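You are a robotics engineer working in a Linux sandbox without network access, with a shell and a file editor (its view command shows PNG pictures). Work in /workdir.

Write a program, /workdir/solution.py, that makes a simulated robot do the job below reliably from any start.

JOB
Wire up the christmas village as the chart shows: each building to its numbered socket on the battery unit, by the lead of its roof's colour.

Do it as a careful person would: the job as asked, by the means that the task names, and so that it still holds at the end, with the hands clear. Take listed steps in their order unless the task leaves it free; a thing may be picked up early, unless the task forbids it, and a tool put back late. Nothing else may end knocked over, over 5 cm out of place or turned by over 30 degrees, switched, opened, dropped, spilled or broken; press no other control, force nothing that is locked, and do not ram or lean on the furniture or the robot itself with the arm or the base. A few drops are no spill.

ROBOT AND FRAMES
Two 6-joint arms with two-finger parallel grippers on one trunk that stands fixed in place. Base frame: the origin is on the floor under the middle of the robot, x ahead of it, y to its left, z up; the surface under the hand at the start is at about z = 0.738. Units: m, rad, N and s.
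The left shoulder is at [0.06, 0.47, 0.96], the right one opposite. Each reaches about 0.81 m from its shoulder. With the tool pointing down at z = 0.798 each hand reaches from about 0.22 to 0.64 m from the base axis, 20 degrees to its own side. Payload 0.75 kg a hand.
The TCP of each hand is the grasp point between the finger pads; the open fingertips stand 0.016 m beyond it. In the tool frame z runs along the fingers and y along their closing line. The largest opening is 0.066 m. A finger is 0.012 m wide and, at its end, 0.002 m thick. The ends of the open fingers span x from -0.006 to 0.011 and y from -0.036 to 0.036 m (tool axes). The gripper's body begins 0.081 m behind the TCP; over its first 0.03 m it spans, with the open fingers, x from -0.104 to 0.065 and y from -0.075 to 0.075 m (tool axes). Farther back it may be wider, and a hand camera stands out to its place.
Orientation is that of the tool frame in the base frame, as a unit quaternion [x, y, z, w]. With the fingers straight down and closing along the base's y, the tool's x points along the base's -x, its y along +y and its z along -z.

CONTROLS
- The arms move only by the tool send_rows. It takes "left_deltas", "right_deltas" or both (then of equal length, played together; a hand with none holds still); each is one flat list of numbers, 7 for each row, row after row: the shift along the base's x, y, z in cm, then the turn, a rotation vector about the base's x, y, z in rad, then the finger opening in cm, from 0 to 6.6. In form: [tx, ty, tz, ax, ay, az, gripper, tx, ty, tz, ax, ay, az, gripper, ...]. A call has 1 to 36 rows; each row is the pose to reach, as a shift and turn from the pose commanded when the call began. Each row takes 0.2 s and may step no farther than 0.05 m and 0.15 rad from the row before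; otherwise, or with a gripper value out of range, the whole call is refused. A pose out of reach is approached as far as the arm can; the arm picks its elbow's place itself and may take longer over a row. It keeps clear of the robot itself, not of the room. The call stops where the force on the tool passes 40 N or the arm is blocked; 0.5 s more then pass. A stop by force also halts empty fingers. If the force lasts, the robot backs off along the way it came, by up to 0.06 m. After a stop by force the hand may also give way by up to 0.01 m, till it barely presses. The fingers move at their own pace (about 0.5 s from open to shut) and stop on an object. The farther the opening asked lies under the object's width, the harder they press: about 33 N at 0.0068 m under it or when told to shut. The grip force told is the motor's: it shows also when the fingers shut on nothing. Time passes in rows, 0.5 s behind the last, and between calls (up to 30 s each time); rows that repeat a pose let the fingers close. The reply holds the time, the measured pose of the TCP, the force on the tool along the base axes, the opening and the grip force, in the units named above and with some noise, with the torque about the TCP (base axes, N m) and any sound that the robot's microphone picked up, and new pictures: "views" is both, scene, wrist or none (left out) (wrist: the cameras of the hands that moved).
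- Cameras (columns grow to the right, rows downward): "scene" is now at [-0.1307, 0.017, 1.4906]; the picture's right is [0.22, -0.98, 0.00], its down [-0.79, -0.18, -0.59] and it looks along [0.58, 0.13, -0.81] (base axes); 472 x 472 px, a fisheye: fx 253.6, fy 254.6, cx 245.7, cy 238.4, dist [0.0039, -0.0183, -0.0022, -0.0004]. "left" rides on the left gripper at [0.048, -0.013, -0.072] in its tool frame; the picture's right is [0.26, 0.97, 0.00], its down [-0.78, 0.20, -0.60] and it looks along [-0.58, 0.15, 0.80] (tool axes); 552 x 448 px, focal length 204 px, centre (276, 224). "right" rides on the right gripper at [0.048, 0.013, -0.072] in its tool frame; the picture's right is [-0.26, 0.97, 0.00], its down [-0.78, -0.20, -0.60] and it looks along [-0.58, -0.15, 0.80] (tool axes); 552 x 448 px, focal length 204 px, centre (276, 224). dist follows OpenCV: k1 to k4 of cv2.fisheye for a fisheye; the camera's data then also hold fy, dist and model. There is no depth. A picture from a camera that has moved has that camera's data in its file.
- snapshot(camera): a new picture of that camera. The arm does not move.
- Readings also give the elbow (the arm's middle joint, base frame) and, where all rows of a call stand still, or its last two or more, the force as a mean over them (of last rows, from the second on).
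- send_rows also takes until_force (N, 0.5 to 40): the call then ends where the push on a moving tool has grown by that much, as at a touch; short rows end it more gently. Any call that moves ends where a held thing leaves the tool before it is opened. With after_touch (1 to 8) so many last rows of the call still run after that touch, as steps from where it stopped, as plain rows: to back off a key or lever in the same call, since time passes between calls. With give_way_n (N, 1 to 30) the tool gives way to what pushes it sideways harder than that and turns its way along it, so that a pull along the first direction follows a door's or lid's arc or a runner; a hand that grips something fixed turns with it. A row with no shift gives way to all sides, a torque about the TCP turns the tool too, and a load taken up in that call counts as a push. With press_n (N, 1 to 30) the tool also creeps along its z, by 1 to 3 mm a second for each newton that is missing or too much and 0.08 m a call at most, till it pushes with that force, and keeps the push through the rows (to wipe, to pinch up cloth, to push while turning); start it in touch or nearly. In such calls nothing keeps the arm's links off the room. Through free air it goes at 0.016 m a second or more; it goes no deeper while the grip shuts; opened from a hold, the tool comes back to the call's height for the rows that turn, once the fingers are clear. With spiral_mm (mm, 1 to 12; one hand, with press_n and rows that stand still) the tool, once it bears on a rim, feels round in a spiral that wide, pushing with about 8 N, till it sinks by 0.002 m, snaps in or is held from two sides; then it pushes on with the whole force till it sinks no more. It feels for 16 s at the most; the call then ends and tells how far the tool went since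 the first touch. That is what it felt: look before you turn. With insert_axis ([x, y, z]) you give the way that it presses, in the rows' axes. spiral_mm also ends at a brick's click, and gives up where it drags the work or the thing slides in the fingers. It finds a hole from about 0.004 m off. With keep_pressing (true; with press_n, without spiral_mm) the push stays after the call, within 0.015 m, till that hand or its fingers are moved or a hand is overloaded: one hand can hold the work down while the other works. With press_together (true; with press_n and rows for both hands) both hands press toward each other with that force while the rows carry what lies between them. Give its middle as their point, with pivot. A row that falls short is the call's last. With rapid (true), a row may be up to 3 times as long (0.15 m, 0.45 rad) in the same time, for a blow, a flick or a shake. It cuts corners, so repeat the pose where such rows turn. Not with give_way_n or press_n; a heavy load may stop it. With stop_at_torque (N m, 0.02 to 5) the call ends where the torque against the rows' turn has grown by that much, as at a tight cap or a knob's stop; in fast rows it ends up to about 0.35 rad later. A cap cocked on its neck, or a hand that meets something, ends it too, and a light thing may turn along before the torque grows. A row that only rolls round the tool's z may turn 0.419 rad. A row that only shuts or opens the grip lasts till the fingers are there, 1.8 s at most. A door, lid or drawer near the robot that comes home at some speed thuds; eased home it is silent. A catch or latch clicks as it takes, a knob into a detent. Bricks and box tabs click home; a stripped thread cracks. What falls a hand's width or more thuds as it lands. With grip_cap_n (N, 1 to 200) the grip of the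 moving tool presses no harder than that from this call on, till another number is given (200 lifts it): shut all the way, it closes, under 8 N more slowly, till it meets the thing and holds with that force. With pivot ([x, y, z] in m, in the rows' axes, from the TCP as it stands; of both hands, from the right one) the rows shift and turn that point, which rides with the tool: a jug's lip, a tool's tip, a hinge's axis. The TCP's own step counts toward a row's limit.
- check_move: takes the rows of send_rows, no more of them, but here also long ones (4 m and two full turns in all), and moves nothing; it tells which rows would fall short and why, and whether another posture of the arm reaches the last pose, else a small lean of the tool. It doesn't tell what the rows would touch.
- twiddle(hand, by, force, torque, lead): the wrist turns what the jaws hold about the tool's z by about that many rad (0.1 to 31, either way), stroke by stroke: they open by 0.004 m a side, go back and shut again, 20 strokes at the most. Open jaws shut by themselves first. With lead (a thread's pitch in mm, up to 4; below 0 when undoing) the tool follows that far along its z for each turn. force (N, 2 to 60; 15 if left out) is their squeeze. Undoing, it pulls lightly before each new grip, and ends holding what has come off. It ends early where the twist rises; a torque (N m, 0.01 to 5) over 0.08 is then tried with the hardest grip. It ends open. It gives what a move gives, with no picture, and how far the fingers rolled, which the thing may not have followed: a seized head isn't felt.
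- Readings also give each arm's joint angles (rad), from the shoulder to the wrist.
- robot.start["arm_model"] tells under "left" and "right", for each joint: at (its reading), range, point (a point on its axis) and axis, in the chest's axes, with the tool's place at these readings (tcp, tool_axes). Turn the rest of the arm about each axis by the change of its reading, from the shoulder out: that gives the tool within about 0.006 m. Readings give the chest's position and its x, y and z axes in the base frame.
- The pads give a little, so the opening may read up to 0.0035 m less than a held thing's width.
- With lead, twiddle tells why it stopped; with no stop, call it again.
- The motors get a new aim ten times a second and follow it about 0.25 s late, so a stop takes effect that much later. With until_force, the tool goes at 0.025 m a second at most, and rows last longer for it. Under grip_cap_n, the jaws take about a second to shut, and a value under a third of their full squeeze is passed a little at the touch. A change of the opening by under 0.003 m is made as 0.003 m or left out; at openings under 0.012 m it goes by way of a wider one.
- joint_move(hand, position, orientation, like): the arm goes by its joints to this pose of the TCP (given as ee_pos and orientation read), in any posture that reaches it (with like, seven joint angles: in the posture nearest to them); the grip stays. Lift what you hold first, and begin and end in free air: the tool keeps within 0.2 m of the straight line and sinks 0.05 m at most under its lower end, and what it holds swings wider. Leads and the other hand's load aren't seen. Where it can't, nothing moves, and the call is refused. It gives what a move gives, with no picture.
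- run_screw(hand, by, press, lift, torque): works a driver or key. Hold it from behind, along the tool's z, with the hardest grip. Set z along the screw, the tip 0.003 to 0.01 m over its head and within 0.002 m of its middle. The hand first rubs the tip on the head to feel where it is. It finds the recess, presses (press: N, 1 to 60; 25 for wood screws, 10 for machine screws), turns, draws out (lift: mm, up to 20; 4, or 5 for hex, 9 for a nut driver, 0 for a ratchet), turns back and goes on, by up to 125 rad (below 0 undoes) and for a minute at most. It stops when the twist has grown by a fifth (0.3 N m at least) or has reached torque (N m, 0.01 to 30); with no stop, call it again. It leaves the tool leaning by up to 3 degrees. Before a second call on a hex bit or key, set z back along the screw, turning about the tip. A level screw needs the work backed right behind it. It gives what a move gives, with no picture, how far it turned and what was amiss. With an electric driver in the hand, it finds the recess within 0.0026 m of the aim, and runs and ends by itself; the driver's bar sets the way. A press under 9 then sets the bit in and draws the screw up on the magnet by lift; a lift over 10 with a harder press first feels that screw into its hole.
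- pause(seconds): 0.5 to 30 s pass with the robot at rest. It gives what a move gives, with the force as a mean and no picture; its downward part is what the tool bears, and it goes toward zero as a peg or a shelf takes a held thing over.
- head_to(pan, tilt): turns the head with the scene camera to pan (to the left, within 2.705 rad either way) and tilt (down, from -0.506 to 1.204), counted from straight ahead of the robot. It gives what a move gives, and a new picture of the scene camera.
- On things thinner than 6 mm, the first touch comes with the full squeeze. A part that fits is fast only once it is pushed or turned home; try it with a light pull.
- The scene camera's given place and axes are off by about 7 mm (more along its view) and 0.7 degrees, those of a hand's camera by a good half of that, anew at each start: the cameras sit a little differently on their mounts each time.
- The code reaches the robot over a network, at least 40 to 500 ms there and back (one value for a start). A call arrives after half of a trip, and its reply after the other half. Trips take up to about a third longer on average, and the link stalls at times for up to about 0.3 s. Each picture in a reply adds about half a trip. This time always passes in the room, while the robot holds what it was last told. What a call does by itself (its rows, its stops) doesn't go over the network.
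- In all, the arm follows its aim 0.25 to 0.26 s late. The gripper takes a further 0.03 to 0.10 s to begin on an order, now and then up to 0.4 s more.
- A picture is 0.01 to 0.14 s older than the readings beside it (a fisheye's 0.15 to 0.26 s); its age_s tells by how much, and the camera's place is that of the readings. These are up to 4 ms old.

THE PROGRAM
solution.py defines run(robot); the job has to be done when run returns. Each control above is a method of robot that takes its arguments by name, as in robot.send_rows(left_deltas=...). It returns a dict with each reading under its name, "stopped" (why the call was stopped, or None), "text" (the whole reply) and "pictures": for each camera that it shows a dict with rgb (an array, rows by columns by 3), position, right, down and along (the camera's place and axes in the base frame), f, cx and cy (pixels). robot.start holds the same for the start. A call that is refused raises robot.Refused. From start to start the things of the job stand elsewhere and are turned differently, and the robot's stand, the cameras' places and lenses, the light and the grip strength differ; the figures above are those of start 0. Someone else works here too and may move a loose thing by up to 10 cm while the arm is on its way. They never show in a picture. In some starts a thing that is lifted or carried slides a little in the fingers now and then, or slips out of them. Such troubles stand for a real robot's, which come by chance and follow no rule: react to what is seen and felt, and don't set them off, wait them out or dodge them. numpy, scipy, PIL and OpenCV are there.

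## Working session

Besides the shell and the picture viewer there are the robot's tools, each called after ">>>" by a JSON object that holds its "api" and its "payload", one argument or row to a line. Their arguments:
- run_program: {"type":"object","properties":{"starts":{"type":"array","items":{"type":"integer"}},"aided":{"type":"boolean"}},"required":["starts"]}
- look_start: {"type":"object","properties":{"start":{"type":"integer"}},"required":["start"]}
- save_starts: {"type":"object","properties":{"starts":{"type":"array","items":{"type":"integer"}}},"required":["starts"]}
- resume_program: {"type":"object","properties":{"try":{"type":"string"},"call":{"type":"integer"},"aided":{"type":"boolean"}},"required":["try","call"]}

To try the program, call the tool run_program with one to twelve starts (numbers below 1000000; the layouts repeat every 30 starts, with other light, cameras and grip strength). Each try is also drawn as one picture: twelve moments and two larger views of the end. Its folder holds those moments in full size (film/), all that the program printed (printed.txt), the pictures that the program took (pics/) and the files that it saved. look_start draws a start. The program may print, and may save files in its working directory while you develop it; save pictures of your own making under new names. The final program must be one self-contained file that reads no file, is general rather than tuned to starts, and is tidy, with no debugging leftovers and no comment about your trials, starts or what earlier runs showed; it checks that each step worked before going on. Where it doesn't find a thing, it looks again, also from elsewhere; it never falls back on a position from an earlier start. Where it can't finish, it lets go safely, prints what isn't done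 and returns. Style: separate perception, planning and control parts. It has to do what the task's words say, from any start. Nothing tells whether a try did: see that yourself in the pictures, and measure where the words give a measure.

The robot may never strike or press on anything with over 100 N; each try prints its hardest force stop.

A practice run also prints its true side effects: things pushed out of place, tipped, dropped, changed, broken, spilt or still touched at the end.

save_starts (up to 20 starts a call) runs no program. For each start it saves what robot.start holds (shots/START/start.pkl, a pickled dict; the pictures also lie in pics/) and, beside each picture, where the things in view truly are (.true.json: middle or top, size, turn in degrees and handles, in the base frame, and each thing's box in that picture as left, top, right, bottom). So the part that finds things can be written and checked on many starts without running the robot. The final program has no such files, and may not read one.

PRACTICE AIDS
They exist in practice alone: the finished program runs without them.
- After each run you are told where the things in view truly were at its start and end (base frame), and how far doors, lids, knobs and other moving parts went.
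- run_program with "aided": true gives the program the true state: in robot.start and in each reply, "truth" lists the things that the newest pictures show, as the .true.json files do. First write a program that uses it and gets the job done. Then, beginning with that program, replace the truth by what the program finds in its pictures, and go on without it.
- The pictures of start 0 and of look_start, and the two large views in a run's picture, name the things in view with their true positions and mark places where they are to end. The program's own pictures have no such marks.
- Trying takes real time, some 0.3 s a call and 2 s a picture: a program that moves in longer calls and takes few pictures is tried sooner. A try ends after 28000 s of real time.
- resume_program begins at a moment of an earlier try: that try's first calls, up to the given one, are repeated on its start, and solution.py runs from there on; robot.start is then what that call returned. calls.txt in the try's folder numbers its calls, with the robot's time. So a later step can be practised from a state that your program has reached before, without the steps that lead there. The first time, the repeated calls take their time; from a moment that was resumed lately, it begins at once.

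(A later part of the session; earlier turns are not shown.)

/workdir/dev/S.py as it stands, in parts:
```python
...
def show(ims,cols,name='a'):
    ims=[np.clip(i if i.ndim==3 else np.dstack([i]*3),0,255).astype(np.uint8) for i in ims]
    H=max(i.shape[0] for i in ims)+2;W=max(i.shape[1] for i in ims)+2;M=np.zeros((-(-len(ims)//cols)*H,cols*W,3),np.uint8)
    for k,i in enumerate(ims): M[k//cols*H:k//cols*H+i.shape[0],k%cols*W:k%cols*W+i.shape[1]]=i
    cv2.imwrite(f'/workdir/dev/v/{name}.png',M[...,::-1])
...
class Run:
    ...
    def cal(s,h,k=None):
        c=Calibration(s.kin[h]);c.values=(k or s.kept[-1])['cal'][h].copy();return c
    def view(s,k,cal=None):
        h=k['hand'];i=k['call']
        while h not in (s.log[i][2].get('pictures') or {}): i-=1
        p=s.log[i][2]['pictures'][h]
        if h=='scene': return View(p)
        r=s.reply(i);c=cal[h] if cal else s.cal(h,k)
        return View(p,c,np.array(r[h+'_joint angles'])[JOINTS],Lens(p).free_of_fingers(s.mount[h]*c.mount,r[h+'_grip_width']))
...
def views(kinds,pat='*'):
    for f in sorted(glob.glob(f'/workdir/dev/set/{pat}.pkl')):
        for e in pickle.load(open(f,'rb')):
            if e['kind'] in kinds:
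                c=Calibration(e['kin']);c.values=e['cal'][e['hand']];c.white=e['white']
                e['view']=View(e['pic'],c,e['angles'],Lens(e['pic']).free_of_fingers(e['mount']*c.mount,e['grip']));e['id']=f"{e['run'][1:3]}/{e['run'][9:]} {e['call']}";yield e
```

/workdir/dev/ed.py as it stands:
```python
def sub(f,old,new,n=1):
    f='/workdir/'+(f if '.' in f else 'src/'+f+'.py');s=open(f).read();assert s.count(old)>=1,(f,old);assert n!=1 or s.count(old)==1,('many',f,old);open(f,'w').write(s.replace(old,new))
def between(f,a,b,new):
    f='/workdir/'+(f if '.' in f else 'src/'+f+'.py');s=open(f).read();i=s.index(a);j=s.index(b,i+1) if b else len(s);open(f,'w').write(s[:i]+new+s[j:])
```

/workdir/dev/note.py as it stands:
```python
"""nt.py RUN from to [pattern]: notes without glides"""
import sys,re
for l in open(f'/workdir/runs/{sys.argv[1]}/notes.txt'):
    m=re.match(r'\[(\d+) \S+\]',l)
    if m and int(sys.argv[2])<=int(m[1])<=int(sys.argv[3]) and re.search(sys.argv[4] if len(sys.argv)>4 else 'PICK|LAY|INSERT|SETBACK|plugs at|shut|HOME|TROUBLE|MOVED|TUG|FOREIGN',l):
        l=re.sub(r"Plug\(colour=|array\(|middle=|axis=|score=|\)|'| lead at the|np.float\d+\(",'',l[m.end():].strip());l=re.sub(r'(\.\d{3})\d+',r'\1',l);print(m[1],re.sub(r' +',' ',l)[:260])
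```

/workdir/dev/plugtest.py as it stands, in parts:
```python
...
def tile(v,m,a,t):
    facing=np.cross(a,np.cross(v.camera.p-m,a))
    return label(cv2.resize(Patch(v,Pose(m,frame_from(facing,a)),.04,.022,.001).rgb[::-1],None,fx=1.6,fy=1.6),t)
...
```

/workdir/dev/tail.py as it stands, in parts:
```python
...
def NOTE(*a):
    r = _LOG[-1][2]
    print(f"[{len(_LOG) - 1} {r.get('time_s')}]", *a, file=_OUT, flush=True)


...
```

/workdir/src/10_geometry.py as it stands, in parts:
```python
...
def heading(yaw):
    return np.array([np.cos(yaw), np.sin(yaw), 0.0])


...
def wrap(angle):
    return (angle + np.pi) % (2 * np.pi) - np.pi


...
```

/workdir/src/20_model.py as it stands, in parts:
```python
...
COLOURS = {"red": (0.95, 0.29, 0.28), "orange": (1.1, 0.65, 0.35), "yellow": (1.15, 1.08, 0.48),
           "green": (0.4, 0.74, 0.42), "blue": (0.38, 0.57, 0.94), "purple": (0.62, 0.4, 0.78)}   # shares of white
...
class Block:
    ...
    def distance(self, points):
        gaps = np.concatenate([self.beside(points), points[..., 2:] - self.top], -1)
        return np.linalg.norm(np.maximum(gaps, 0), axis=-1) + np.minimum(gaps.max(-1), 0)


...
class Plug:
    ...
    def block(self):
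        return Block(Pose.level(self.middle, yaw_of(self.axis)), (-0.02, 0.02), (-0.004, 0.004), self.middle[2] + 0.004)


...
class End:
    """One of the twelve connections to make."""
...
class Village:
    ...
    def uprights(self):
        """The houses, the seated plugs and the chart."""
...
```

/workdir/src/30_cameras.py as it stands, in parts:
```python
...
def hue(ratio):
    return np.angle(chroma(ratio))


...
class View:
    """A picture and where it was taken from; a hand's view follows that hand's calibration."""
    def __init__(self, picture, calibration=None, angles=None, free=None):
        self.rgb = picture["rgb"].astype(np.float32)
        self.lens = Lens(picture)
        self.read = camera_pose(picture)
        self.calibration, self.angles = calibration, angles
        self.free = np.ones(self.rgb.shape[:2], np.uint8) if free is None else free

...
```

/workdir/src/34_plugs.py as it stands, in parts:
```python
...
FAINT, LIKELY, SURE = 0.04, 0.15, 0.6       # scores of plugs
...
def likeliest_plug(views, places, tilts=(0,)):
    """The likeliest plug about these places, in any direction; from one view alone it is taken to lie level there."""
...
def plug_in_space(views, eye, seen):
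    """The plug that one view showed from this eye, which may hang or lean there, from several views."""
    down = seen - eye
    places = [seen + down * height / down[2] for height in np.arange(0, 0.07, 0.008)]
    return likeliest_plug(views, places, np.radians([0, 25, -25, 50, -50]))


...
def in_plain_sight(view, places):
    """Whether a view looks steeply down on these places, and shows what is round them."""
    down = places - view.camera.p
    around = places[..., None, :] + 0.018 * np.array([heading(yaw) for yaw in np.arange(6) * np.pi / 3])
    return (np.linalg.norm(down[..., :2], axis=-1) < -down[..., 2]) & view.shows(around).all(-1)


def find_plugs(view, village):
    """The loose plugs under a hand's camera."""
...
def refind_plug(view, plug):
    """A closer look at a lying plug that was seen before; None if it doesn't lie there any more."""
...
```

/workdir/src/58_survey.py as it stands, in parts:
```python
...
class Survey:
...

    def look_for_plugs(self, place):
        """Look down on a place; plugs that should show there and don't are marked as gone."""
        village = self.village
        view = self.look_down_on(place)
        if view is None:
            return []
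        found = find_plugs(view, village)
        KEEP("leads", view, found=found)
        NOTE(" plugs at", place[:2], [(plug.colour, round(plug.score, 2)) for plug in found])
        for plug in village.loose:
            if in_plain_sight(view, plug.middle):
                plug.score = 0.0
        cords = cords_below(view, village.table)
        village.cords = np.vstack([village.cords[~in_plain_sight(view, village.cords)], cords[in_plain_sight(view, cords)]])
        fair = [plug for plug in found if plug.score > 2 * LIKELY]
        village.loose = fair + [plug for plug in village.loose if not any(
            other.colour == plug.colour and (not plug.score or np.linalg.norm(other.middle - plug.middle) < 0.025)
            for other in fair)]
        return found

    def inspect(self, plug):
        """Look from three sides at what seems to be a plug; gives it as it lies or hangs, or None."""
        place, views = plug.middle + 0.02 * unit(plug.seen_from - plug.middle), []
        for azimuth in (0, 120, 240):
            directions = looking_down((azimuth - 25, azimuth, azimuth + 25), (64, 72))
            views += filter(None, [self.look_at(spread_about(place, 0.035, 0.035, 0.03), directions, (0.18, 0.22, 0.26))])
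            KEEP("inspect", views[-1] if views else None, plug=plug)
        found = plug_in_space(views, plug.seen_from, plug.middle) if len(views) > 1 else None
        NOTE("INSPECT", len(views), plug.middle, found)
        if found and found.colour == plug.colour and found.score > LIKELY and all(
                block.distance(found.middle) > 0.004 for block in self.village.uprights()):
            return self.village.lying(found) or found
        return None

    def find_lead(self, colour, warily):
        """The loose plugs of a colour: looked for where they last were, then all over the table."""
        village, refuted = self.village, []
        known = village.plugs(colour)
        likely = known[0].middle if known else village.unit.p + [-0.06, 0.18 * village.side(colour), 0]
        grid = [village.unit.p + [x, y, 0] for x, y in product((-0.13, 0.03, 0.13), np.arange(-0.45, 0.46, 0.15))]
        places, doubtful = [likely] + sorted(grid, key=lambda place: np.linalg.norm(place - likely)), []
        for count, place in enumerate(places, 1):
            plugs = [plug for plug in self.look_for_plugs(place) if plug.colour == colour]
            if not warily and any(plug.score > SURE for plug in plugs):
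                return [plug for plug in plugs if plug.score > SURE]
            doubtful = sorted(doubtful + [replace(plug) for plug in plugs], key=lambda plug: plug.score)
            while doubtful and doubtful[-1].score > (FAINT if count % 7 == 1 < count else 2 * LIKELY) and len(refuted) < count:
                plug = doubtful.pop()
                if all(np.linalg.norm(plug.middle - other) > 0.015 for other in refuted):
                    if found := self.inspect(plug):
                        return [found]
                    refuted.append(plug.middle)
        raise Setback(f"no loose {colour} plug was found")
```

View /workdir/dev/v/a.png

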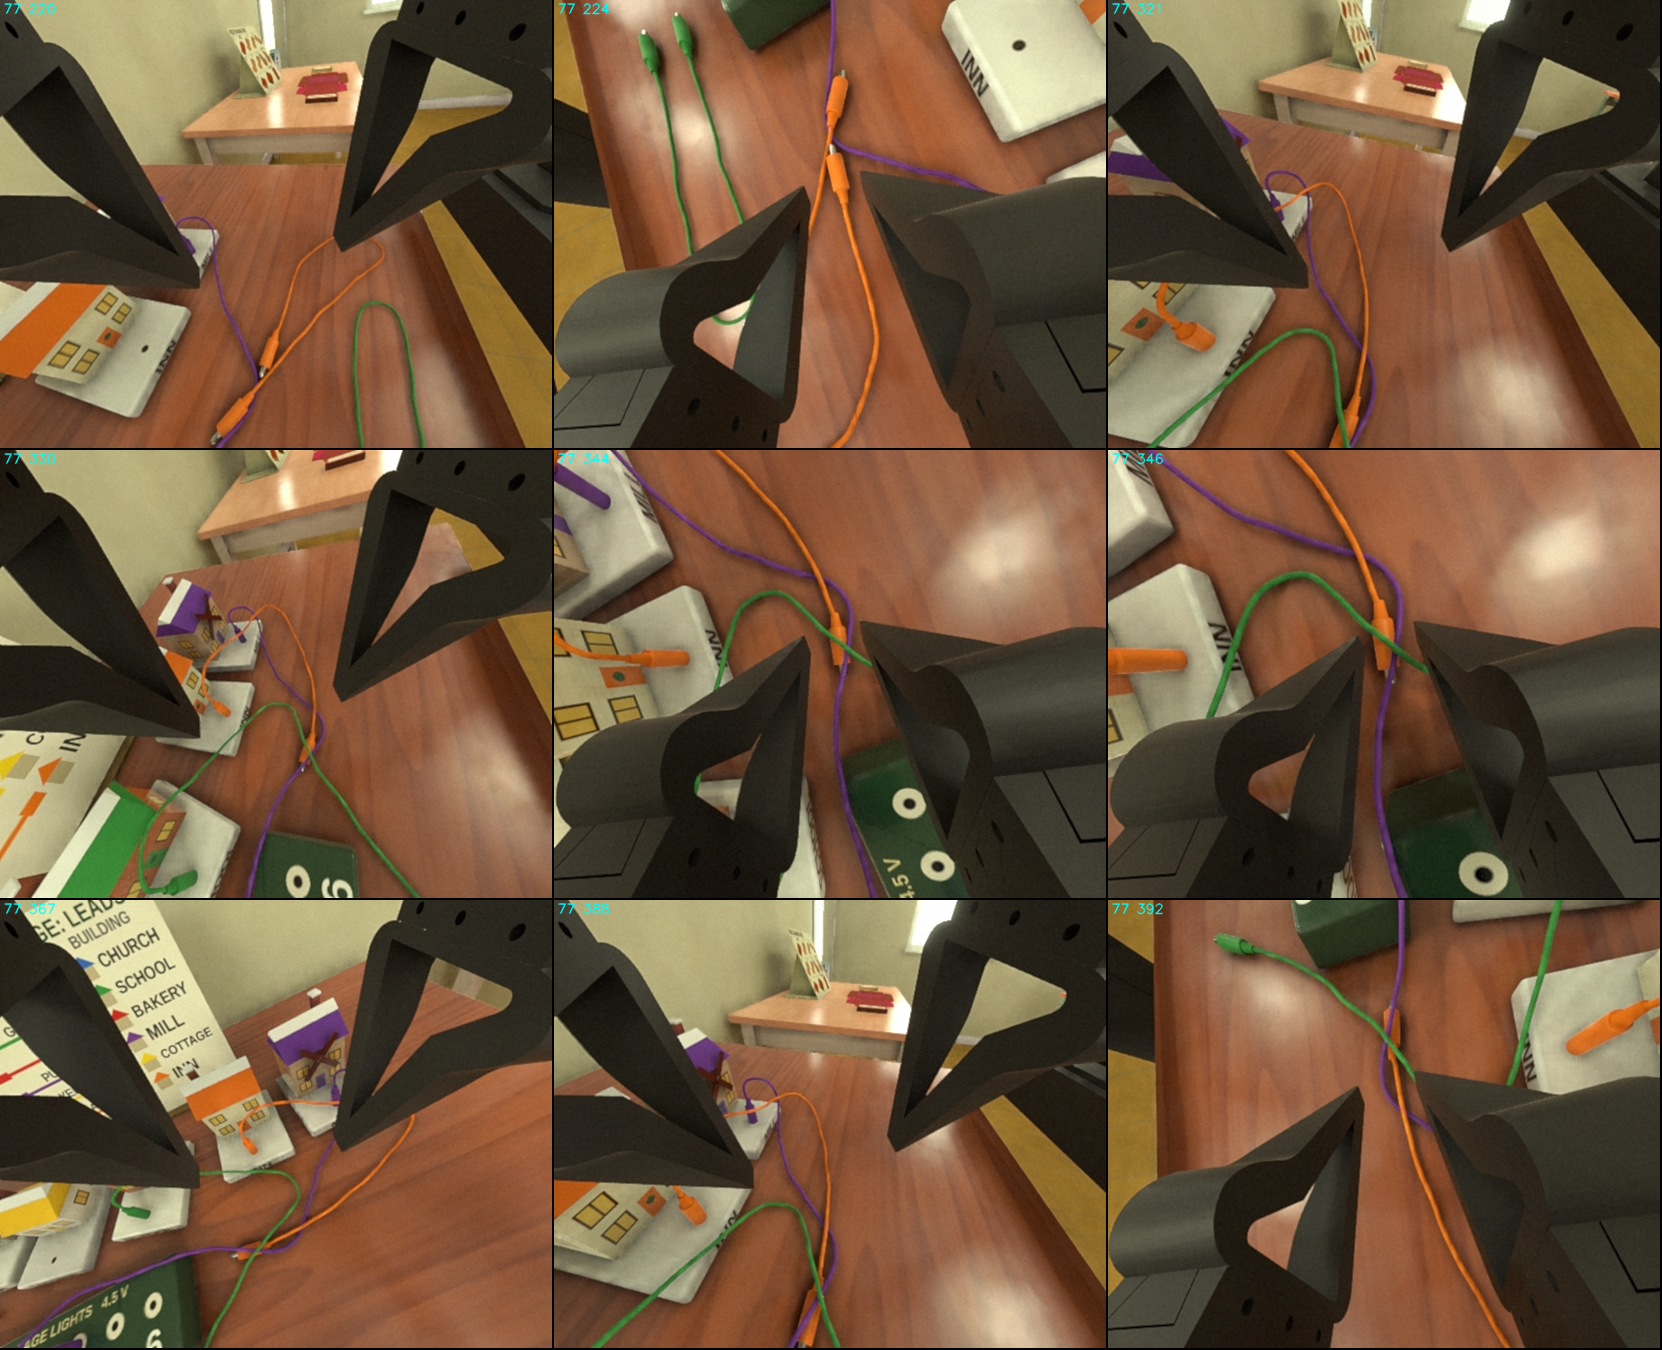

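```bash
cd /workdir/dev; grep "^\[3[45][0-9] " ../runs/032_start77/notes.txt | cut -c1-130; sed -n 355,358p ../runs/032_start77/calls.txt | cut -c1-300; cat ../src/34_plugs.py ../src/34z_cords.py; cat plugtest.py
```

```text
[343 591.1]  go right 2 [ 40.  47.  75. -19.  86. -31.]
[344 None]   SHOVEL 0.028 [-0.3 -0.6  0. ] 0.42 [-70. -67. -64. -61. -58. -55. -52. -15. -12.  -9.  -6.  -3.   0.   3.  25.  28.  
[345 593.3]   glide [ -1.6  -0.6 -37.4] [ 0.4 -0.5  0.3] [0.25, -0.04, 0.96] 
[347 595.3]   glide [ -0.    1.  -13.3] [ 1.3  1.6 -1.6] [-1.1, -0.78, 1.16] 
[348 596.7]   glide [-1.3 -1.6 -3. ] [-0.3  0.2  0.9] [0.76, 0.79, 2.89] 
[349 598.1]   glide [ 0.3 -0.2 -3. ] [0.2 0.3 2.8] [-5.49, -3.37, 8.35] 
[351 601.9]   glide [ -6.3 -27.6   3. ] [-1.4  0.5 -1.6] [2.54, 2.34, -1.67] 
[352 603.1]   glide [ 1.4 -0.5  1.6] [-2.  -0.5 -1. ] [2.13, 2.15, -1.68] 
[353 604.5]   glide [ 2.   0.5 -3. ] [0.9 0.9 1.6] [-3.51, -2.73, 3.7] 
[354 605.9]   glide [-0.9 -0.9 -3. ] [1.3 1.  2.8] [1.64, 2.22, 10.38] 
[356 608.0] TROUBLE stopped in row 1 (right hand): the force on the tool passed its limit at 40 N (the readings are from after the
[356 608.0] raised the right arm did not arrive: stopped in row 1 (right hand): the force on the tool passed its limit at 40 N (th
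[356 608.0] SETBACK orange lead at the battery unit the right arm did not arrive: stopped in row 1 (right hand): the force on the 
[359 613.4]   glide [ 6.1 26.9 66.7] [-0.3 -0.4 -2.5] [0.21, -0.21, -1.45] 
355 607.1 s send_rows
356 608.0 s send_rows
357 609.2 s send_rows
358 611.0 s send_rows
# ----------------------------------------------------------------------------
# Perception: the plugs
# ----------------------------------------------------------------------------

def plug_outline():
    """Points round a plug's coloured part: x toward the pin, y, a rim's height, the outward x and y."""
    def rim(x, y):
        return x, y, np.sqrt(PLUG_RADIUS**2 - y**2), np.sign(x), 0

    half = ([(x, PLUG_RADIUS, 0, 0, 1) for x in np.linspace(-0.0115, 0.0115, 12)]
            + [(x, 0.0042 + 0.15 * (x + BODY_HALF), 0, 0, 1) for x in np.linspace(-0.0215, -0.0155, 5)]
            + [rim(BODY_HALF, y) for y in np.linspace(0.0005, 0.0048, 5)]
            + [rim(-BODY_HALF, 0.0052)] * 2)
    return np.vstack([half, np.multiply(half, [1, -1, 1, 1, -1])])


OUTLINE = np.array([[*row, 0.3 * row[0]] for row in plug_outline()])
OUTLINE_IN_HAND = np.array([[*row, row[0] - 0.003 * row[3]] for row in plug_outline() if not -0.012 < row[0] < 0.007])
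FAINT, LIKELY, SURE = 0.04, 0.15, 0.6       # scores of plugs
SCATTER = np.vstack([np.zeros(5), np.random.default_rng(0).uniform(-1, 1, (300, 5))])


def outline_scores(view, camera, outline, middles, axes, gap):
    """How well a view shows a plug's outline at each of many poses, given in the same frame as the camera."""
    x, y, rim, out_x, out_y, core_x = outline.T
    middles, axes = camera.to_local(middles), axes @ camera.R
    behind = np.sum(middles * axes, -1, keepdims=True)
    facing = unit(behind * axes - middles)
    frames = np.stack([axes, np.cross(facing, axes), facing], 1)
    z = rim * np.sign((x + behind) * out_x)
    outer, inner, core = (
        sample(view.tint, view.lens.pixels(middles[:, None] + np.stack(np.broadcast_arrays(*spot, z), -1) @ frames))
        for spot in [(x + gap * out_x, y + gap * out_y), (x - gap * out_x, y - gap * out_y), (core_x, 0.3 * y)])
    outside, inside = np.linalg.norm(outer - core, axis=-1), np.linalg.norm(inner - core, axis=-1)
    return np.mean((outside - inside) / (outside + inside + 0.1), -1)


def loose_plug_scores(views, middles, axes, gap):
    """How well the views show a whole plug, with its bare pin, at each of many poses."""
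    spine, total = np.array([-0.019, -0.008, 0, 0.008, 0.0165, 0.0185, 0.0205]), 0
    for view in views:
        vivid = sample(view.vividness, view.pixels(middles[:, None] + spine[:, None] * axes[:, None]))
        bare = ramp(vivid[:, spine > BODY_HALF].mean(1) / (vivid[:, spine < BODY_HALF].mean(1) + 0.01), 1, 0)
        total += 0.75 * outline_scores(view, view.camera, OUTLINE, middles, axes, gap) + 0.25 * bare
    return total / len(views)


def fit_plug(scoring, guess, shifts, swings, gaps):
    """Move a plug onto its picture in ever finer steps.

    The rows of shifts (up to three) and swings (up to two) tell how far its middle and axis may move.
    """
    middle, axis, scale = guess.middle, guess.axis, 1.0
    for gap in gaps:
        middles = middle + scale * SCATTER[:, :len(shifts)] @ shifts
        axes = unit(axis + scale * SCATTER[:, 3:3 + len(swings)] @ swings)
        scores = scoring(middles, axes, gap)
        best = np.argsort(-scores)[:4]
        middle, axis, scale = middles[best].mean(0), unit(axes[best].mean(0)), scale * 0.55
    return Plug(guess.colour, middle, axis, float(scores[best].mean()))


def portrait(view, plug):
    """A plug's picture, and how far each cell of it lies toward the pin and to the side."""
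    facing = np.cross(plug.axis, np.cross(view.camera.p - plug.middle, plug.axis))
    patch = Patch(view, Pose(plug.middle, frame_from(facing, plug.axis)), 0.03, 0.03, 0.001)
    return patch, *patch.stencil(0.0295)


def judged(view, plug):
    """The plug with its colour, and a score from 0 to 1 for a plain, vivid body, a sleeve and a bare pin."""
    patch, x, y = portrait(view, plug)
    body = (abs(x) < 0.0105) & (abs(y) < 0.0035)
    pin, sleeve = ((abs(x - at) < 0.003) & (abs(y) < 0.0015) for at in (0.0195, -0.0185))
    flanks = [(abs(x) < 0.012) & (abs(y - side) < 0.0025) for side in (-0.01, 0.01)]
    ratio = patch.rgb / view.white
    tones, vivid, colour = tone(ratio), abs(chroma(ratio)), np.median(ratio[body], 0)
    name, unlike = colour_name(colour), np.linalg.norm(tones - tone(colour), axis=-1)
    proud = min(np.linalg.norm(tones[pin] - np.median(tones[np.roll(pin, side, 1)], 0), axis=-1).mean()
                for side in (-6, 6))
    cues = [ramp(plug.score, 0.35, 0.55) * ramp(plug.score, -0.2, 0.8),
            ramp(np.ptp(colour) / np.ptp(COLOURS[name]), 0.48, 0.66),
            ramp(colour.sum() / sum(COLOURS[name]), 0.35, 0.58, 0.2),
            ramp(min(np.median(unlike[flank]) for flank in flanks), 0.12, 0.3),
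            ramp(np.percentile(unlike[body], 60), 0.56, 0.3, 0.2),
            ramp(np.percentile(unlike[sleeve], 30), 0.62, 0.35, 0.4),
            ramp(np.percentile(vivid[pin], 30) / (np.median(vivid[body]) + 0.01), 1.05, 0.42, 0.15),
            ramp(proud, 0.05, 0.3, 0.2)]
    return Plug(name, plug.middle, plug.axis, float(np.prod(cues)), view.camera.p)


def find_blobs(patch, white):
    """The places of coloured spots that are thicker than a cord."""
    ratio, ground = patch.rgb / white, cv2.medianBlur(patch.rgb.astype(np.uint8), 27) / white
    strength = np.maximum(np.linalg.norm(tone(ratio) - tone(ground), axis=-1),
                          0.6 * np.linalg.norm(tint(ratio) - tint(ground), axis=-1)) * (np.ptp(ratio, axis=-1) > 0.1)
    thick = cv2.morphologyEx(strength, cv2.MORPH_OPEN, cv2.getStructuringElement(cv2.MORPH_ELLIPSE, (5, 5)))
    return patch.place(peaks(cv2.GaussianBlur(thick, (0, 0), 3) * patch.seen, 0.06, 6))


def likeliest_plug(views, places, tilts=(0,)):
    """The likeliest plug about these places, in any direction; from one view alone it is taken to lie level there."""
    grid = np.array(list(product(np.linspace(-0.016, 0.016, 9), (-0.003, 0, 0.003), [0])))
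    turns = np.array([turn(UP * yaw) @ turn([0, tilt, 0]) for yaw, tilt in product(np.radians(range(0, 360, 15)), tilts)])
    shifts, axes = np.vstack(grid @ turns.transpose(0, 2, 1)), np.repeat(turns[..., 0], len(grid), 0)
    scoring, in_space = partial(loose_plug_scores, views), len(views) > 1
    scores = np.concatenate([scoring(place + shifts, axes, 0.0025) for place in places])
    middles, axes = np.vstack([place + shifts for place in places]), np.tile(axes, (len(places), 1))
    pixel = np.linalg.norm(places[0] - views[0].camera.p) / views[0].lens.focal[0]
    least, found = max(0.2, 0.6 * scores.max()), []
    while not found or (len(found) < (2 if found[0].score > SURE else 5) and scores.max() > least):
        guess = Plug(None, middles[scores.argmax()], axes[scores.argmax()])
        scores[(axes @ guess.axis > 0.5) & (np.linalg.norm(middles - guess.middle, axis=1) < 0.007)] = -1
        plug = fit_plug(scoring, guess, 0.004 * np.eye(3)[:2 + in_space],
                        0.25 * np.array([np.cross(UP, guess.axis), UP])[:1 + in_space],
                        np.linspace(0.0022, min(0.002, 1.15 * pixel), 4 + in_space))
        verdicts = sorted((judged(view, plug) for view in views), key=lambda verdict: verdict.score)
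        found.append(verdicts[(len(views) - 1) // 2])
    return max(found, key=lambda plug: plug.score)


def plug_in_space(views, eye, seen):
    """The plug that one view showed from this eye, which may hang or lean there, from several views."""
    down = seen - eye
    places = [seen + down * height / down[2] for height in np.arange(0, 0.07, 0.008)]
    return likeliest_plug(views, places, np.radians([0, 25, -25, 50, -50]))


def resting_place(view, place, village):
    """Where a plug lies that is seen in the direction of this place; None if something upright is there."""
    eye = view.camera.p

    def on_ray(height):
        return eye + np.multiply.outer((height - eye[2]) / (place[2] - eye[2]), place - eye)

    top = max(flat.top for flat in village.flats() if flat.covers(on_ray(flat.top + PLUG_RADIUS)))
    ray = on_ray(top + np.arange(PLUG_RADIUS, 0.09, 0.004))
    return ray[0] if all(block.distance(ray).min() > 0.003 for block in village.uprights()) else None


def in_plain_sight(view, places):
    """Whether a view looks steeply down on these places, and shows what is round them."""
    down = places - view.camera.p
    around = places[..., None, :] + 0.018 * np.array([heading(yaw) for yaw in np.arange(6) * np.pi / 3])
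    return (np.linalg.norm(down[..., :2], axis=-1) < -down[..., 2]) & view.shows(around).all(-1)


def find_plugs(view, village):
    """The loose plugs under a hand's camera."""
    below = np.r_[view.camera.p[:2], village.table + PLUG_RADIUS]
    radius = view.camera.p[2] - below[2]
    found = []
    for blob in find_blobs(Patch(view, Pose(below), radius, radius, 0.0015), view.white):
        place = resting_place(view, blob, village) if in_plain_sight(view, blob) else None
        if place is not None:
            found.append(likeliest_plug([view], [place]))
    return [plug for plug in found if plug.score > FAINT
            and plug is max((other for other in found if np.linalg.norm(other.middle - plug.middle) < 0.011),
                            key=lambda other: other.score)]


def refind_plug(view, plug):
    """A closer look at a lying plug that was seen before; None if it doesn't lie there any more."""
    across, scoring = np.cross(UP, plug.axis), partial(loose_plug_scores, [view])
    for aside in (0, 0.008, -0.008):
        found = likeliest_plug([view], [plug.middle + aside * across])
        if found.colour == plug.colour and found.score > LIKELY and angle_between(found.axis, plug.axis) < 0.4:
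            return found
    found = fit_plug(scoring, plug, 0.005 * np.eye(3)[:2], [0.1 * across], (0.002, 0.0016, 0.0012, 0.001))
    return found if found.score > 0.4 else None


def held_plug(view, mount, guess):
    """How far a plug of known slant sticks out of the fingers, in the tool's frame."""
    return fit_plug(partial(outline_scores, view, mount, OUTLINE_IN_HAND), guess, np.array([0.008 * guess.axis, [0, 0.0025, 0]]),
                    np.zeros((0, 3)), (0.0015, 0.0012, 0.0009, 0.0007, 0.0006, 0.0006))
# ----------------------------------------------------------------------------
# Perception: the cords
# ----------------------------------------------------------------------------

def cord_mask(patch, white):
    """The cells that differ in hue from the table, or lie on a thin line that is brighter and more colourful."""
    def ground(image):
        disc = cv2.getStructuringElement(cv2.MORPH_ELLIPSE, (int(0.011 / patch.cell) | 1,) * 2)
        return cv2.morphologyEx(np.where(patch.seen, image, 9), cv2.MORPH_OPEN, disc)

    ratio = patch.rgb / white
    rich, bright = np.ptp(ratio, axis=-1), ratio.max(-1)
    off_hue = abs(wrap(hue(ratio) - hue(ratio[patch.seen].sum(0))))
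    return patch.seen & (abs(chroma(ratio)) > 0.25) & (
        (off_hue > 0.22) & (rich > 0.1) | (rich > 1.25 * ground(rich) + 0.04) & (bright > 1.12 * ground(bright)))


def cords_beside(view, frame):
    """The places along a frame's x at which cords cross the lanes to both sides of a plug that lies in its origin."""
    patch = Patch(view, frame, 0.07, 0.04, 0.001)
    x, y, _ = np.moveaxis(frame.to_local(patch.points), -1, 0)
    patch.seen &= abs(y) > 0.009
    return x[(cord_mask(patch, view.white) & (abs(y) < 0.016)).sum(1) > 2, 0]


def cords_below(view, table):
    """The places on the table at which a view shows cords."""
    radius = view.camera.p[2] - table
    patch = Patch(view, Pose(np.r_[view.camera.p[:2], table + 0.004]), radius, radius, 0.0015)
    return patch.points[::3, ::3][(mean_over(cord_mask(patch, view.white), np.ones((3, 3))) > 0.3)[::3, ::3]]


def cords_on(view, plug):
    """Which cells of a held plug's portrait show another cord over it, or its own cord close beside it."""
    patch, x, y = portrait(view, plug)
    itself = (abs(x) < 0.0115) & (abs(y) < 0.0035) | (abs(x + 0.016) < 0.0045) & (abs(y) < 0.0015)
    beside = (abs(x) < 0.024) & (abs(abs(y) - 0.01) < 0.0025)
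    ratio = patch.rgb / view.white
    own, table, rich = np.median(ratio[itself], 0), np.median(ratio[patch.seen], 0), np.ptp(ratio, axis=-1)
    off_own, off_table = (abs(wrap(hue(ratio) - hue(colour))) for colour in (own, table))
    stands_out = (rich > 0.8 * np.ptp(own)) & ((off_table > 0.22) | (rich > 1.35 * np.ptp(table) + 0.04))
    return (abs(chroma(ratio)) > 0.35) & (itself & (off_own > 0.3) | beside & (off_own < 0.15) & stands_out)
from S import *
from multiprocessing import Pool
cv2.setNumThreads(1)
def tile(v,m,a,t):
    facing=np.cross(a,np.cross(v.camera.p-m,a))
    return label(cv2.resize(Patch(v,Pose(m,frame_from(facing,a)),.04,.022,.001).rgb[::-1],None,fx=1.6,fy=1.6),t)
def one(run):
    tp=[];fp=[];miss=[];rf=[]
    for e in views(['leads','pick'],run):
        if e["id"].startswith("24/43") and e["call"]>900: continue
        v,vil=e['view'],e['village'];T=[t for t in e['truth'] if 'plug' in t['name']]
        vil.seated=set(End(s.colour,s.at_unit) for s in vil.seated)
        if e['kind']=='leads':
            F=find_plugs(v,vil)
            for p in F:
                ok=any(t['name'][:-5]==p.colour and np.linalg.norm((t['centre']-p.middle)[:2])<.016 for t in T)
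                (tp if ok else fp).append((p.score,e['id'],p.colour,tile(v,p.middle,p.axis,'%.2f'%p.score)) if not ok or p.score<.5 else (p.score,e['id'],p.colour,None))
            for t in T:
                c=np.array(t['centre'])
                if t['tilt']>45 and all(in_plain_sight(v,c+.012*heading(a)) for a in range(6)) and not any(np.linalg.norm((p.middle-c)[:2])<.016 for p in F): miss.append((e['id'],t['name'][:-5],t['tilt'],tile(v,c,heading(0),'miss')))
        else:
            f=refind_plug(v,e['plug'])
            if f is None or angle_between(f.axis,e['plug'].axis)>.4: rf.append((e['id'],e['plug'].colour,f and round(f.score,2),tile(v,e['plug'].middle,e['plug'].axis,'re')))
    return tp,fp,miss,rf
if __name__=='__main__':
    with Pool(2) as p: O=p.map(one,[os.path.basename(f)[:-4] for f in sorted(glob.glob(f'set/{sys.argv[1] if len(sys.argv)>1 else ""}*.pkl'))],1)
    tp,fp,miss,rf=[sum((o[i] for o in O),[]) for i in range(4)]
    tp.sort(key=lambda r:r[0]);fp.sort(key=lambda r:-r[0])
    print(len(tp),'true',[(t,sum(r[0]<t for r in tp),sum(r[0]>t for r in fp)) for t in (.15,.2,.3,.45,.6,.8)]);print('miss',[m[:3] for m in miss]);print('refind',[m[:3] for m in rf])
    F=[r for r in fp if r[0]<.8]
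    show([r[3] for r in tp[:20] if r[3] is not None]+[r[3] for r in miss[:20]]+[r[3] for r in rf[:20]]+[r[3] for r in F[:50]],20)
```

```bash
cd /workdir/dev; cat >> ../src/34z_cords.py <<'E'


def unveiled(view, colour):
    """The view with the cords of other colours painted out, so that a plug under them shows whole."""
    ratio = view.rgb / view.white
    table = np.median(ratio[view.free > 0], 0)
    off_own, off_table = (abs(wrap(hue(ratio) - hue(known))) for known in (COLOURS[colour], table))
    foreign = ((off_own > 0.35) & (off_table > 0.35) & (view.vividness > 0.2) & (np.ptp(ratio, axis=-1) > 0.07))
    clean = View(view.picture, view.calibration, view.angles, view.free)
    clean.rgb[:] = cv2.inpaint(view.rgb.astype(np.uint8), cv2.dilate(foreign.astype(np.uint8), np.ones((3, 3))),
                               3, cv2.INPAINT_NS)
    return clean
E
python3 - <<'E'
from ed import *
sub('30_cameras','''        self.rgb = picture["rgb"].astype(np.float32)
''','''        self.picture, self.rgb = picture, picture["rgb"].astype(np.float32)
''')
E
cat > t.py <<'E'
from S import *
from plugtest import tile
R=Run('032_start77');W={e['hand']:e['white'] for e in pickle.load(open('set/032_start77.pkl','rb'))}
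ims=[]
for i in range(320,560):
    p=(R.log[i][2].get('pictures') or {}).get('right')
    if not p: continue
    v=R.view(dict(hand='right',call=i),{'right':R.cal('right')});v.calibration.white=W['right']
    c=np.array([.422,-.281,.736] if i<356 else [.429,-.282,.736])
    if not in_plain_sight(v,c): continue
    t=time.time();u=unveiled(v,'orange');t=time.time()-t
    for w in (v,u):
        f=likeliest_plug([w],[c]);ims.append(cv2.resize(tile(w,c,heading(1.5),'%.2f %+d'%(f.score,np.sign(f.axis[1]))),None,fx=1.3,fy=1.3))
print(t);show(ims[:48],16)
E
python3 t.py
```

```text
0.08261895179748535
```

View /workdir/dev/v/a.png

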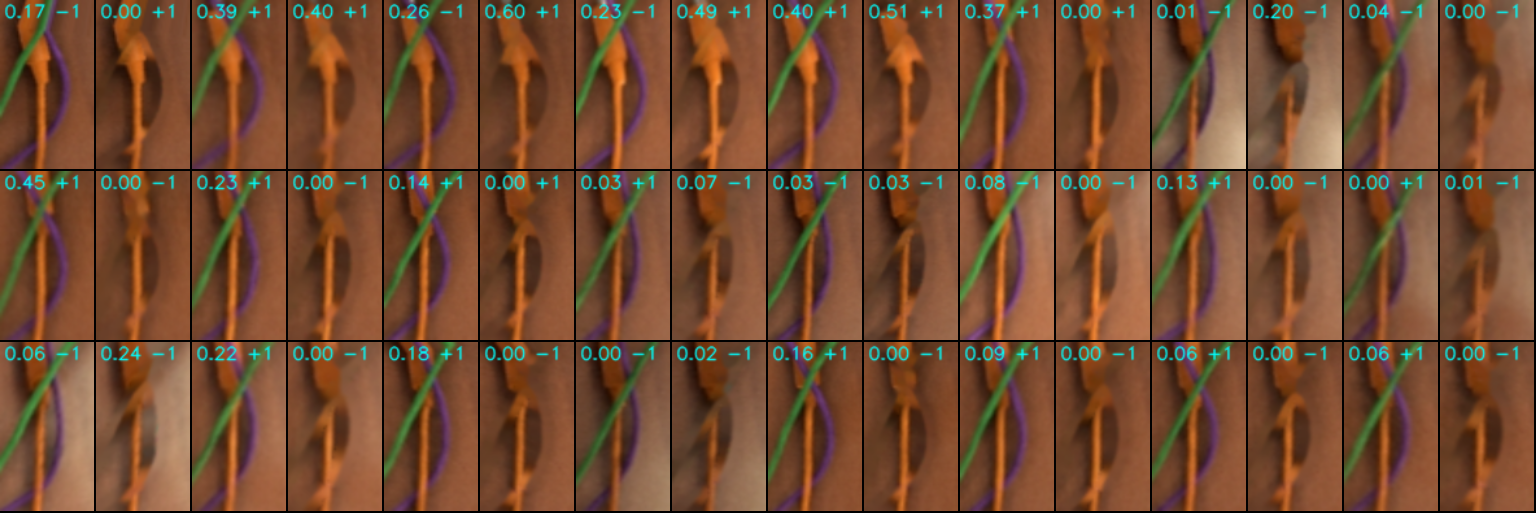

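```bash
cd /workdir/dev; sed -i 's/\[.429,-.282,.736\]/[.435,-.251,.736]/' t.py; python3 t.py
```

```text
0.09560608863830566
```

View /workdir/dev/v/a.png

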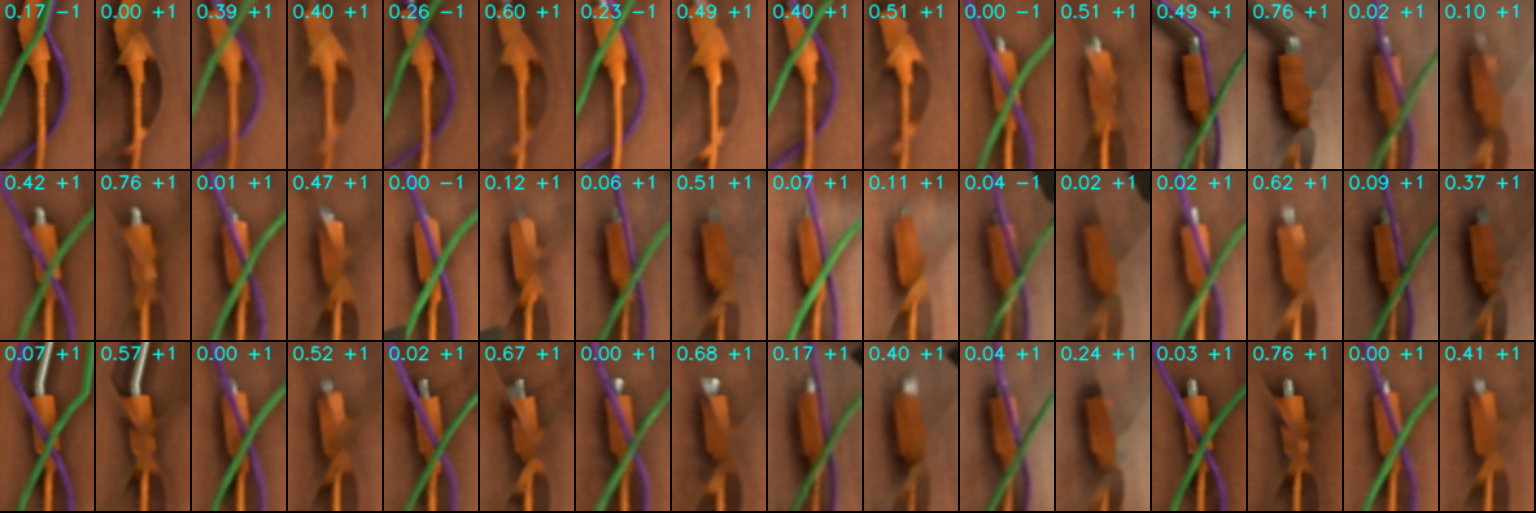

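```bash
cd /workdir/dev; cat > t2.py <<'E'
from S import *
from plugtest import tile
from multiprocessing import Pool
cv2.setNumThreads(1)
def one(run):
    E=list(views(['leads','pick'],run));out=[];rf=[]
    for n,e in enumerate(E):
        if e["id"].startswith("24/43") and e["call"]>900 or np.isnan(e['white']).any(): continue
        v,vil=e['view'],e['village'];vil.seated=set(End(s.colour,s.at_unit) for s in vil.seated)
        col=next((q['plug'].colour for q in E[n:] if q['kind']=='pick'),None)
        if not col or not vil.seated: continue
        T=[np.array(t['centre']) for t in e['truth'] if t['name']==col+' plug' and t['tilt']>30];u=unveiled(v,col)
        if e['kind']=='leads':
            F=[[p for p in find_plugs(w,vil) if p.colour==col] for w in (v,u)]
            for c in T:
                if in_plain_sight(v,c): out.append(('T',e['id'],col,*[max([p.score for p in f if np.linalg.norm((p.middle-c)[:2])<.016]+[0]) for f in F],[tile(w,c,heading(0),'') for w in (v,u)]))
            for j,f in enumerate(F):
                for p in f:
                    if all(np.linalg.norm((p.middle-c)[:2])>.016 for c in T): out.append(('F%d'%j,e['id'],col,p.score,0,[tile(w,p.middle,p.axis,'%.2f'%p.score) for w in (v,u)]))
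        else:
            a,b=[refind_plug(w,e['plug']) for w in (v,u)]
            rf.append((e['id'],col,a.score if a else -1,b.score if b else -1,np.linalg.norm(a.middle-b.middle) if a and b else 0))
    return out,rf
if __name__=='__main__':
    with Pool(2) as p: O=p.map(one,[os.path.basename(f)[:-4] for f in sorted(glob.glob('set/02*.pkl'))],1)
    out,rf=[sum((o[i] for o in O),[]) for i in range(2)];pickle.dump((out,rf),open('/tmp/u.pkl','wb'))
    T=[o for o in out if o[0]=='T'];print(len(T))
    for t in (.04,.15,.3,.6): print(t,'missed raw/unv/both',sum(o[3]<t for o in T),sum(o[4]<t for o in T),sum(max(o[3:5])<t for o in T),'false',[sum(o[3]>t for o in out if o[0]==k) for k in('F0','F1')])
    print([(r[0],r[1],round(r[2],2),round(r[3],2),round(r[4]*1e3)) for r in rf if min(r[2:4])<.15 or r[4]>.002],len(rf))
    F=sorted([o for o in out if o[0]=='F1'],key=lambda o:-o[3])[:20];W=sorted(T,key=lambda o:o[4]-o[3])[:10]
    show(sum((o[5] for o in F+W),[]),20)
E
time python3 t2.py
```

```text
Still running in the background as job /tmp/bash_jobs.1000/bb1a9cd7ff3c (pid 10356).
```

View /workdir/dev/v/a.png

```text
The path /workdir/dev/v/a.png does not exist. Please provide a valid path.
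```

```bash
cat /tmp/bash_jobs.1000/bb1a9cd7ff3c/stdout
```

```text
535
0.04 missed raw/unv/both 8 8 7 false [138, 184]
0.15 missed raw/unv/both 16 9 8 false [49, 71]
0.3 missed raw/unv/both 21 14 12 false [31, 41]
0.6 missed raw/unv/both 31 23 22 false [19, 19]
[('22/30 1041', 'yellow', -1, -1, 0), ('24/38 513', 'green', 0.83, 0.46, 5), ('24/38 515', 'green', 0.8, 0.59, 5), ('24/38 678', 'yellow', 0.81, 0.84, 2), ('24/38 680', 'yellow', 0.8, 0.8, 2), ('24/43 805', 'red', -1, 0.81, 0), ('24/44 873', 'yellow', -1, -1, 0), ('24/44 885', 'yellow', 0.43, -1, 0), ('27/52 825', 'yellow', 0.26, 0.28, 4), ('27/54 316', 'green', 0.9, 0.43, 2)] 576
```

View /workdir/dev/v/a.png

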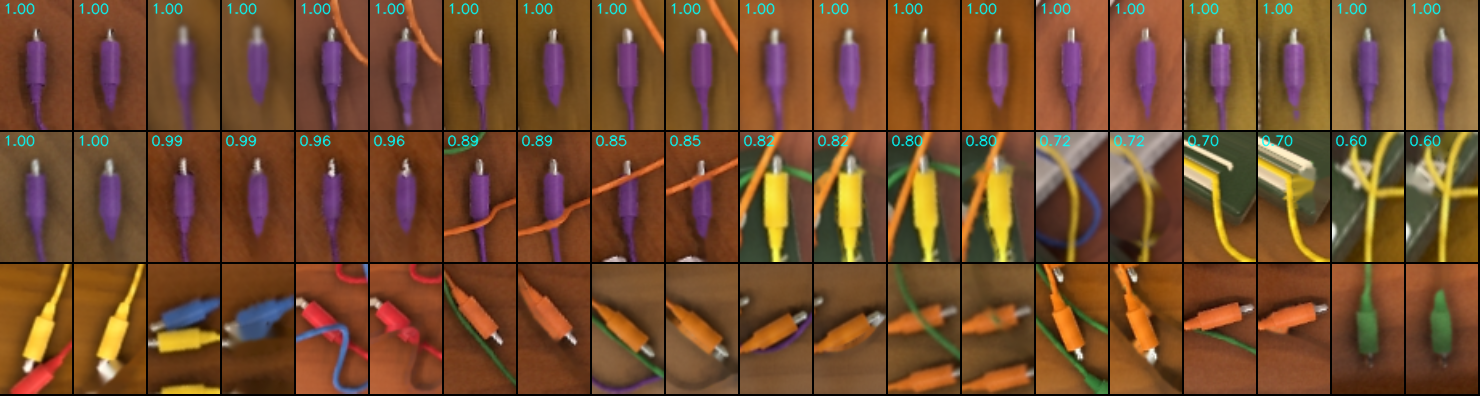

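```bash
cd /workdir/dev; python3 - <<'E'
from ed import *
sub('34_plugs','''    for aside in (0, 0.008, -0.008):
        found = likeliest_plug([view], [plug.middle + aside * across])
''','''    for buried, aside in product((False, True), (0, 0.008, -0.008)):
        found = likeliest_plug([unveiled(view, plug.colour) if buried else view], [plug.middle + aside * across])
''')
sub('58_survey','''    def look_for_plugs(self, place):
        """Look down on a place; plugs that should show there and don't are marked as gone."""
''','''    def look_for_plugs(self, place, colour=None):
        """Look down on a place, for this colour also under cords; plugs that no longer show are marked as gone."""
''')
sub('58_survey','''        found = find_plugs(view, village)
''','''        found = find_plugs(view, village)
        if colour and not any(plug.colour == colour and plug.score > SURE for plug in found):
            found += [replace(plug, score=min(plug.score, SURE))
                      for plug in find_plugs(unveiled(view, colour), village) if plug.colour == colour]
''')
sub('58_survey','self.look_for_plugs(place) if','self.look_for_plugs(place, colour) if')
between('58_survey','''        found = plug_in_space(views''','''        NOTE("INSPECT"''','''        if len(views) < 2:
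            return None
        found = plug_in_space(views, plug)
''')
sub('58_survey','''        if found and found.colour == plug.colour and found.score > LIKELY and all(
                block.distance(found.middle) > 0.004 for block in self.village.uprights()):''','''        if found.score > LIKELY and all(block.distance(found.middle) > 0.004 for block in self.village.uprights()):''')
between('34_plugs','def plug_in_space','def resting_place','''def plug_in_space(views, seen):
    """From several views, a plug that was seen in one and may hang, lean or lie under cords."""
    down = seen.middle - seen.seen_from
    search = partial(likeliest_plug, places=[seen.middle + down * up / down[2] for up in np.arange(0, 0.07, 0.008)],
                     tilts=np.radians([0, 25, -25, 50, -50]))
    found = [replace(seen, score=0.0), search(views)]
    if found[1].score < SURE or found[1].colour != seen.colour:
        found.append(search([unveiled(view, seen.colour) for view in views]))
    return max((plug for plug in found if plug.colour == seen.colour), key=lambda plug: plug.score)


''')
E
python3 note.py 032_start79 312 400 | cut -c1-130; grep -n "^\[3[3-9][0-9] " ../runs/032_start79/notes.txt | grep glide | cut -c1-110 | sed -n 1,30p
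```

```text
315 plugs at [ 0.414 -0.249] [(orange, 0.79]
315 PICK right orange, [ 0.418, -0.243, 0.752], [0.284, 0.958, 0. ], 0.0 [48. 0. 0.] 1.975
327 shut 0.010 26.1 [-7. 2.9 0.6]
330 INSERT orange building [ 0.495 -0.243 0.764] -13 0.404
358 HOME False 32 [ -2.6 0.6 -10.1] []
375 HOME False 32 [-0.4 0.7 -3. ] []
392 HOME False 32 [ 0.6 0.7 -3.4] []
212:[334 561.9]   glide [ 38.6  -8.5 -15.3] [-0.6  1.  -0.9] [-2.03, -1.4, 1.22] 
215:[336 563.6]   glide [ -0.1  -0.5 -31.8] [-0.3  0.2 -0.9] [-1.88, -1.4, 1.06] 
218:[338 565.4]   glide [-0.4 -0.2 -5.1] [-1.1  0.6 -1.6] [0.54, 0.15, 0.91] 
219:[339 566.6]   glide [ 1.1 -0.6 -0.9] [-1.1  0.9 -1. ] [-1.85, -1.13, 1.13] 
220:[340 567.8]   glide [ 1.1 -0.9 -0.5] [-0.4  0.8 -0.4] [0.28, 0.44, 1.15] 
221:[341 568.9]   glide [ 0.4 -0.8  0.4] [-1.4  0.3 -0.9] [0.92, 0.48, -1.43] 
222:[342 570.1]   glide [ 1.4 -0.3  0.9] [-0.2  1.1 -0.3] [1.37, 1.41, -1.49] 
223:[343 571.5]   glide [ 0.2 -1.1 -2.7] [-0.2  0.7 -0.2] [-2.1, -1.6, 1.28] 
224:[344 572.9]   glide [ 0.2 -0.7 -1.8] [-0.3  0.9  0.3] [-2.22, -1.29, 1.13] 
225:[345 574.3]   glide [ 0.3 -0.9 -2.3] [-0.1  0.5  1.4] [-2.45, -0.13, 5.58] 
239:[360 595.4]   glide [ 5.7 -1.2 34.1] [-2.2  0.7 -2. ] [-0.35, 0.0, -2.35] 
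240:[361 596.8]   glide [ 2.2 -0.7  2. ] [-1.   0.3 -1.4] [-1.98, -1.45, 0.67] 
254:[377 615.3]   glide [ 1.6 -0.9  4.6] [-3.  -0.2 -2. ] [0.17, -0.03, -2.53] 
255:[378 616.7]   glide [3.  0.2 2. ] [-2.   0.1 -1. ] [-1.78, -1.2, 0.11] 
269:[395 636.6]   glide [ 5.9 -1.1 12. ] [-5.   2.3 -5.8] [-0.17, 0.53, -4.07] 
270:[396 638.0]   glide [10.9 -3.4 13.8] [-4.1  2.2 -5.6] [-0.17, 0.89, -5.11] 
271:[397 640.0]   glide [ 4.1 -2.2 50.6] [-4.1  1.6 -4.9] [-0.15, 0.04, -5.42] 
272:[398 642.1]   glide [-32.2   5.3  54.9] [ 0.5 -0.4  2. ] [2.12, 1.71, -0.98] 
```

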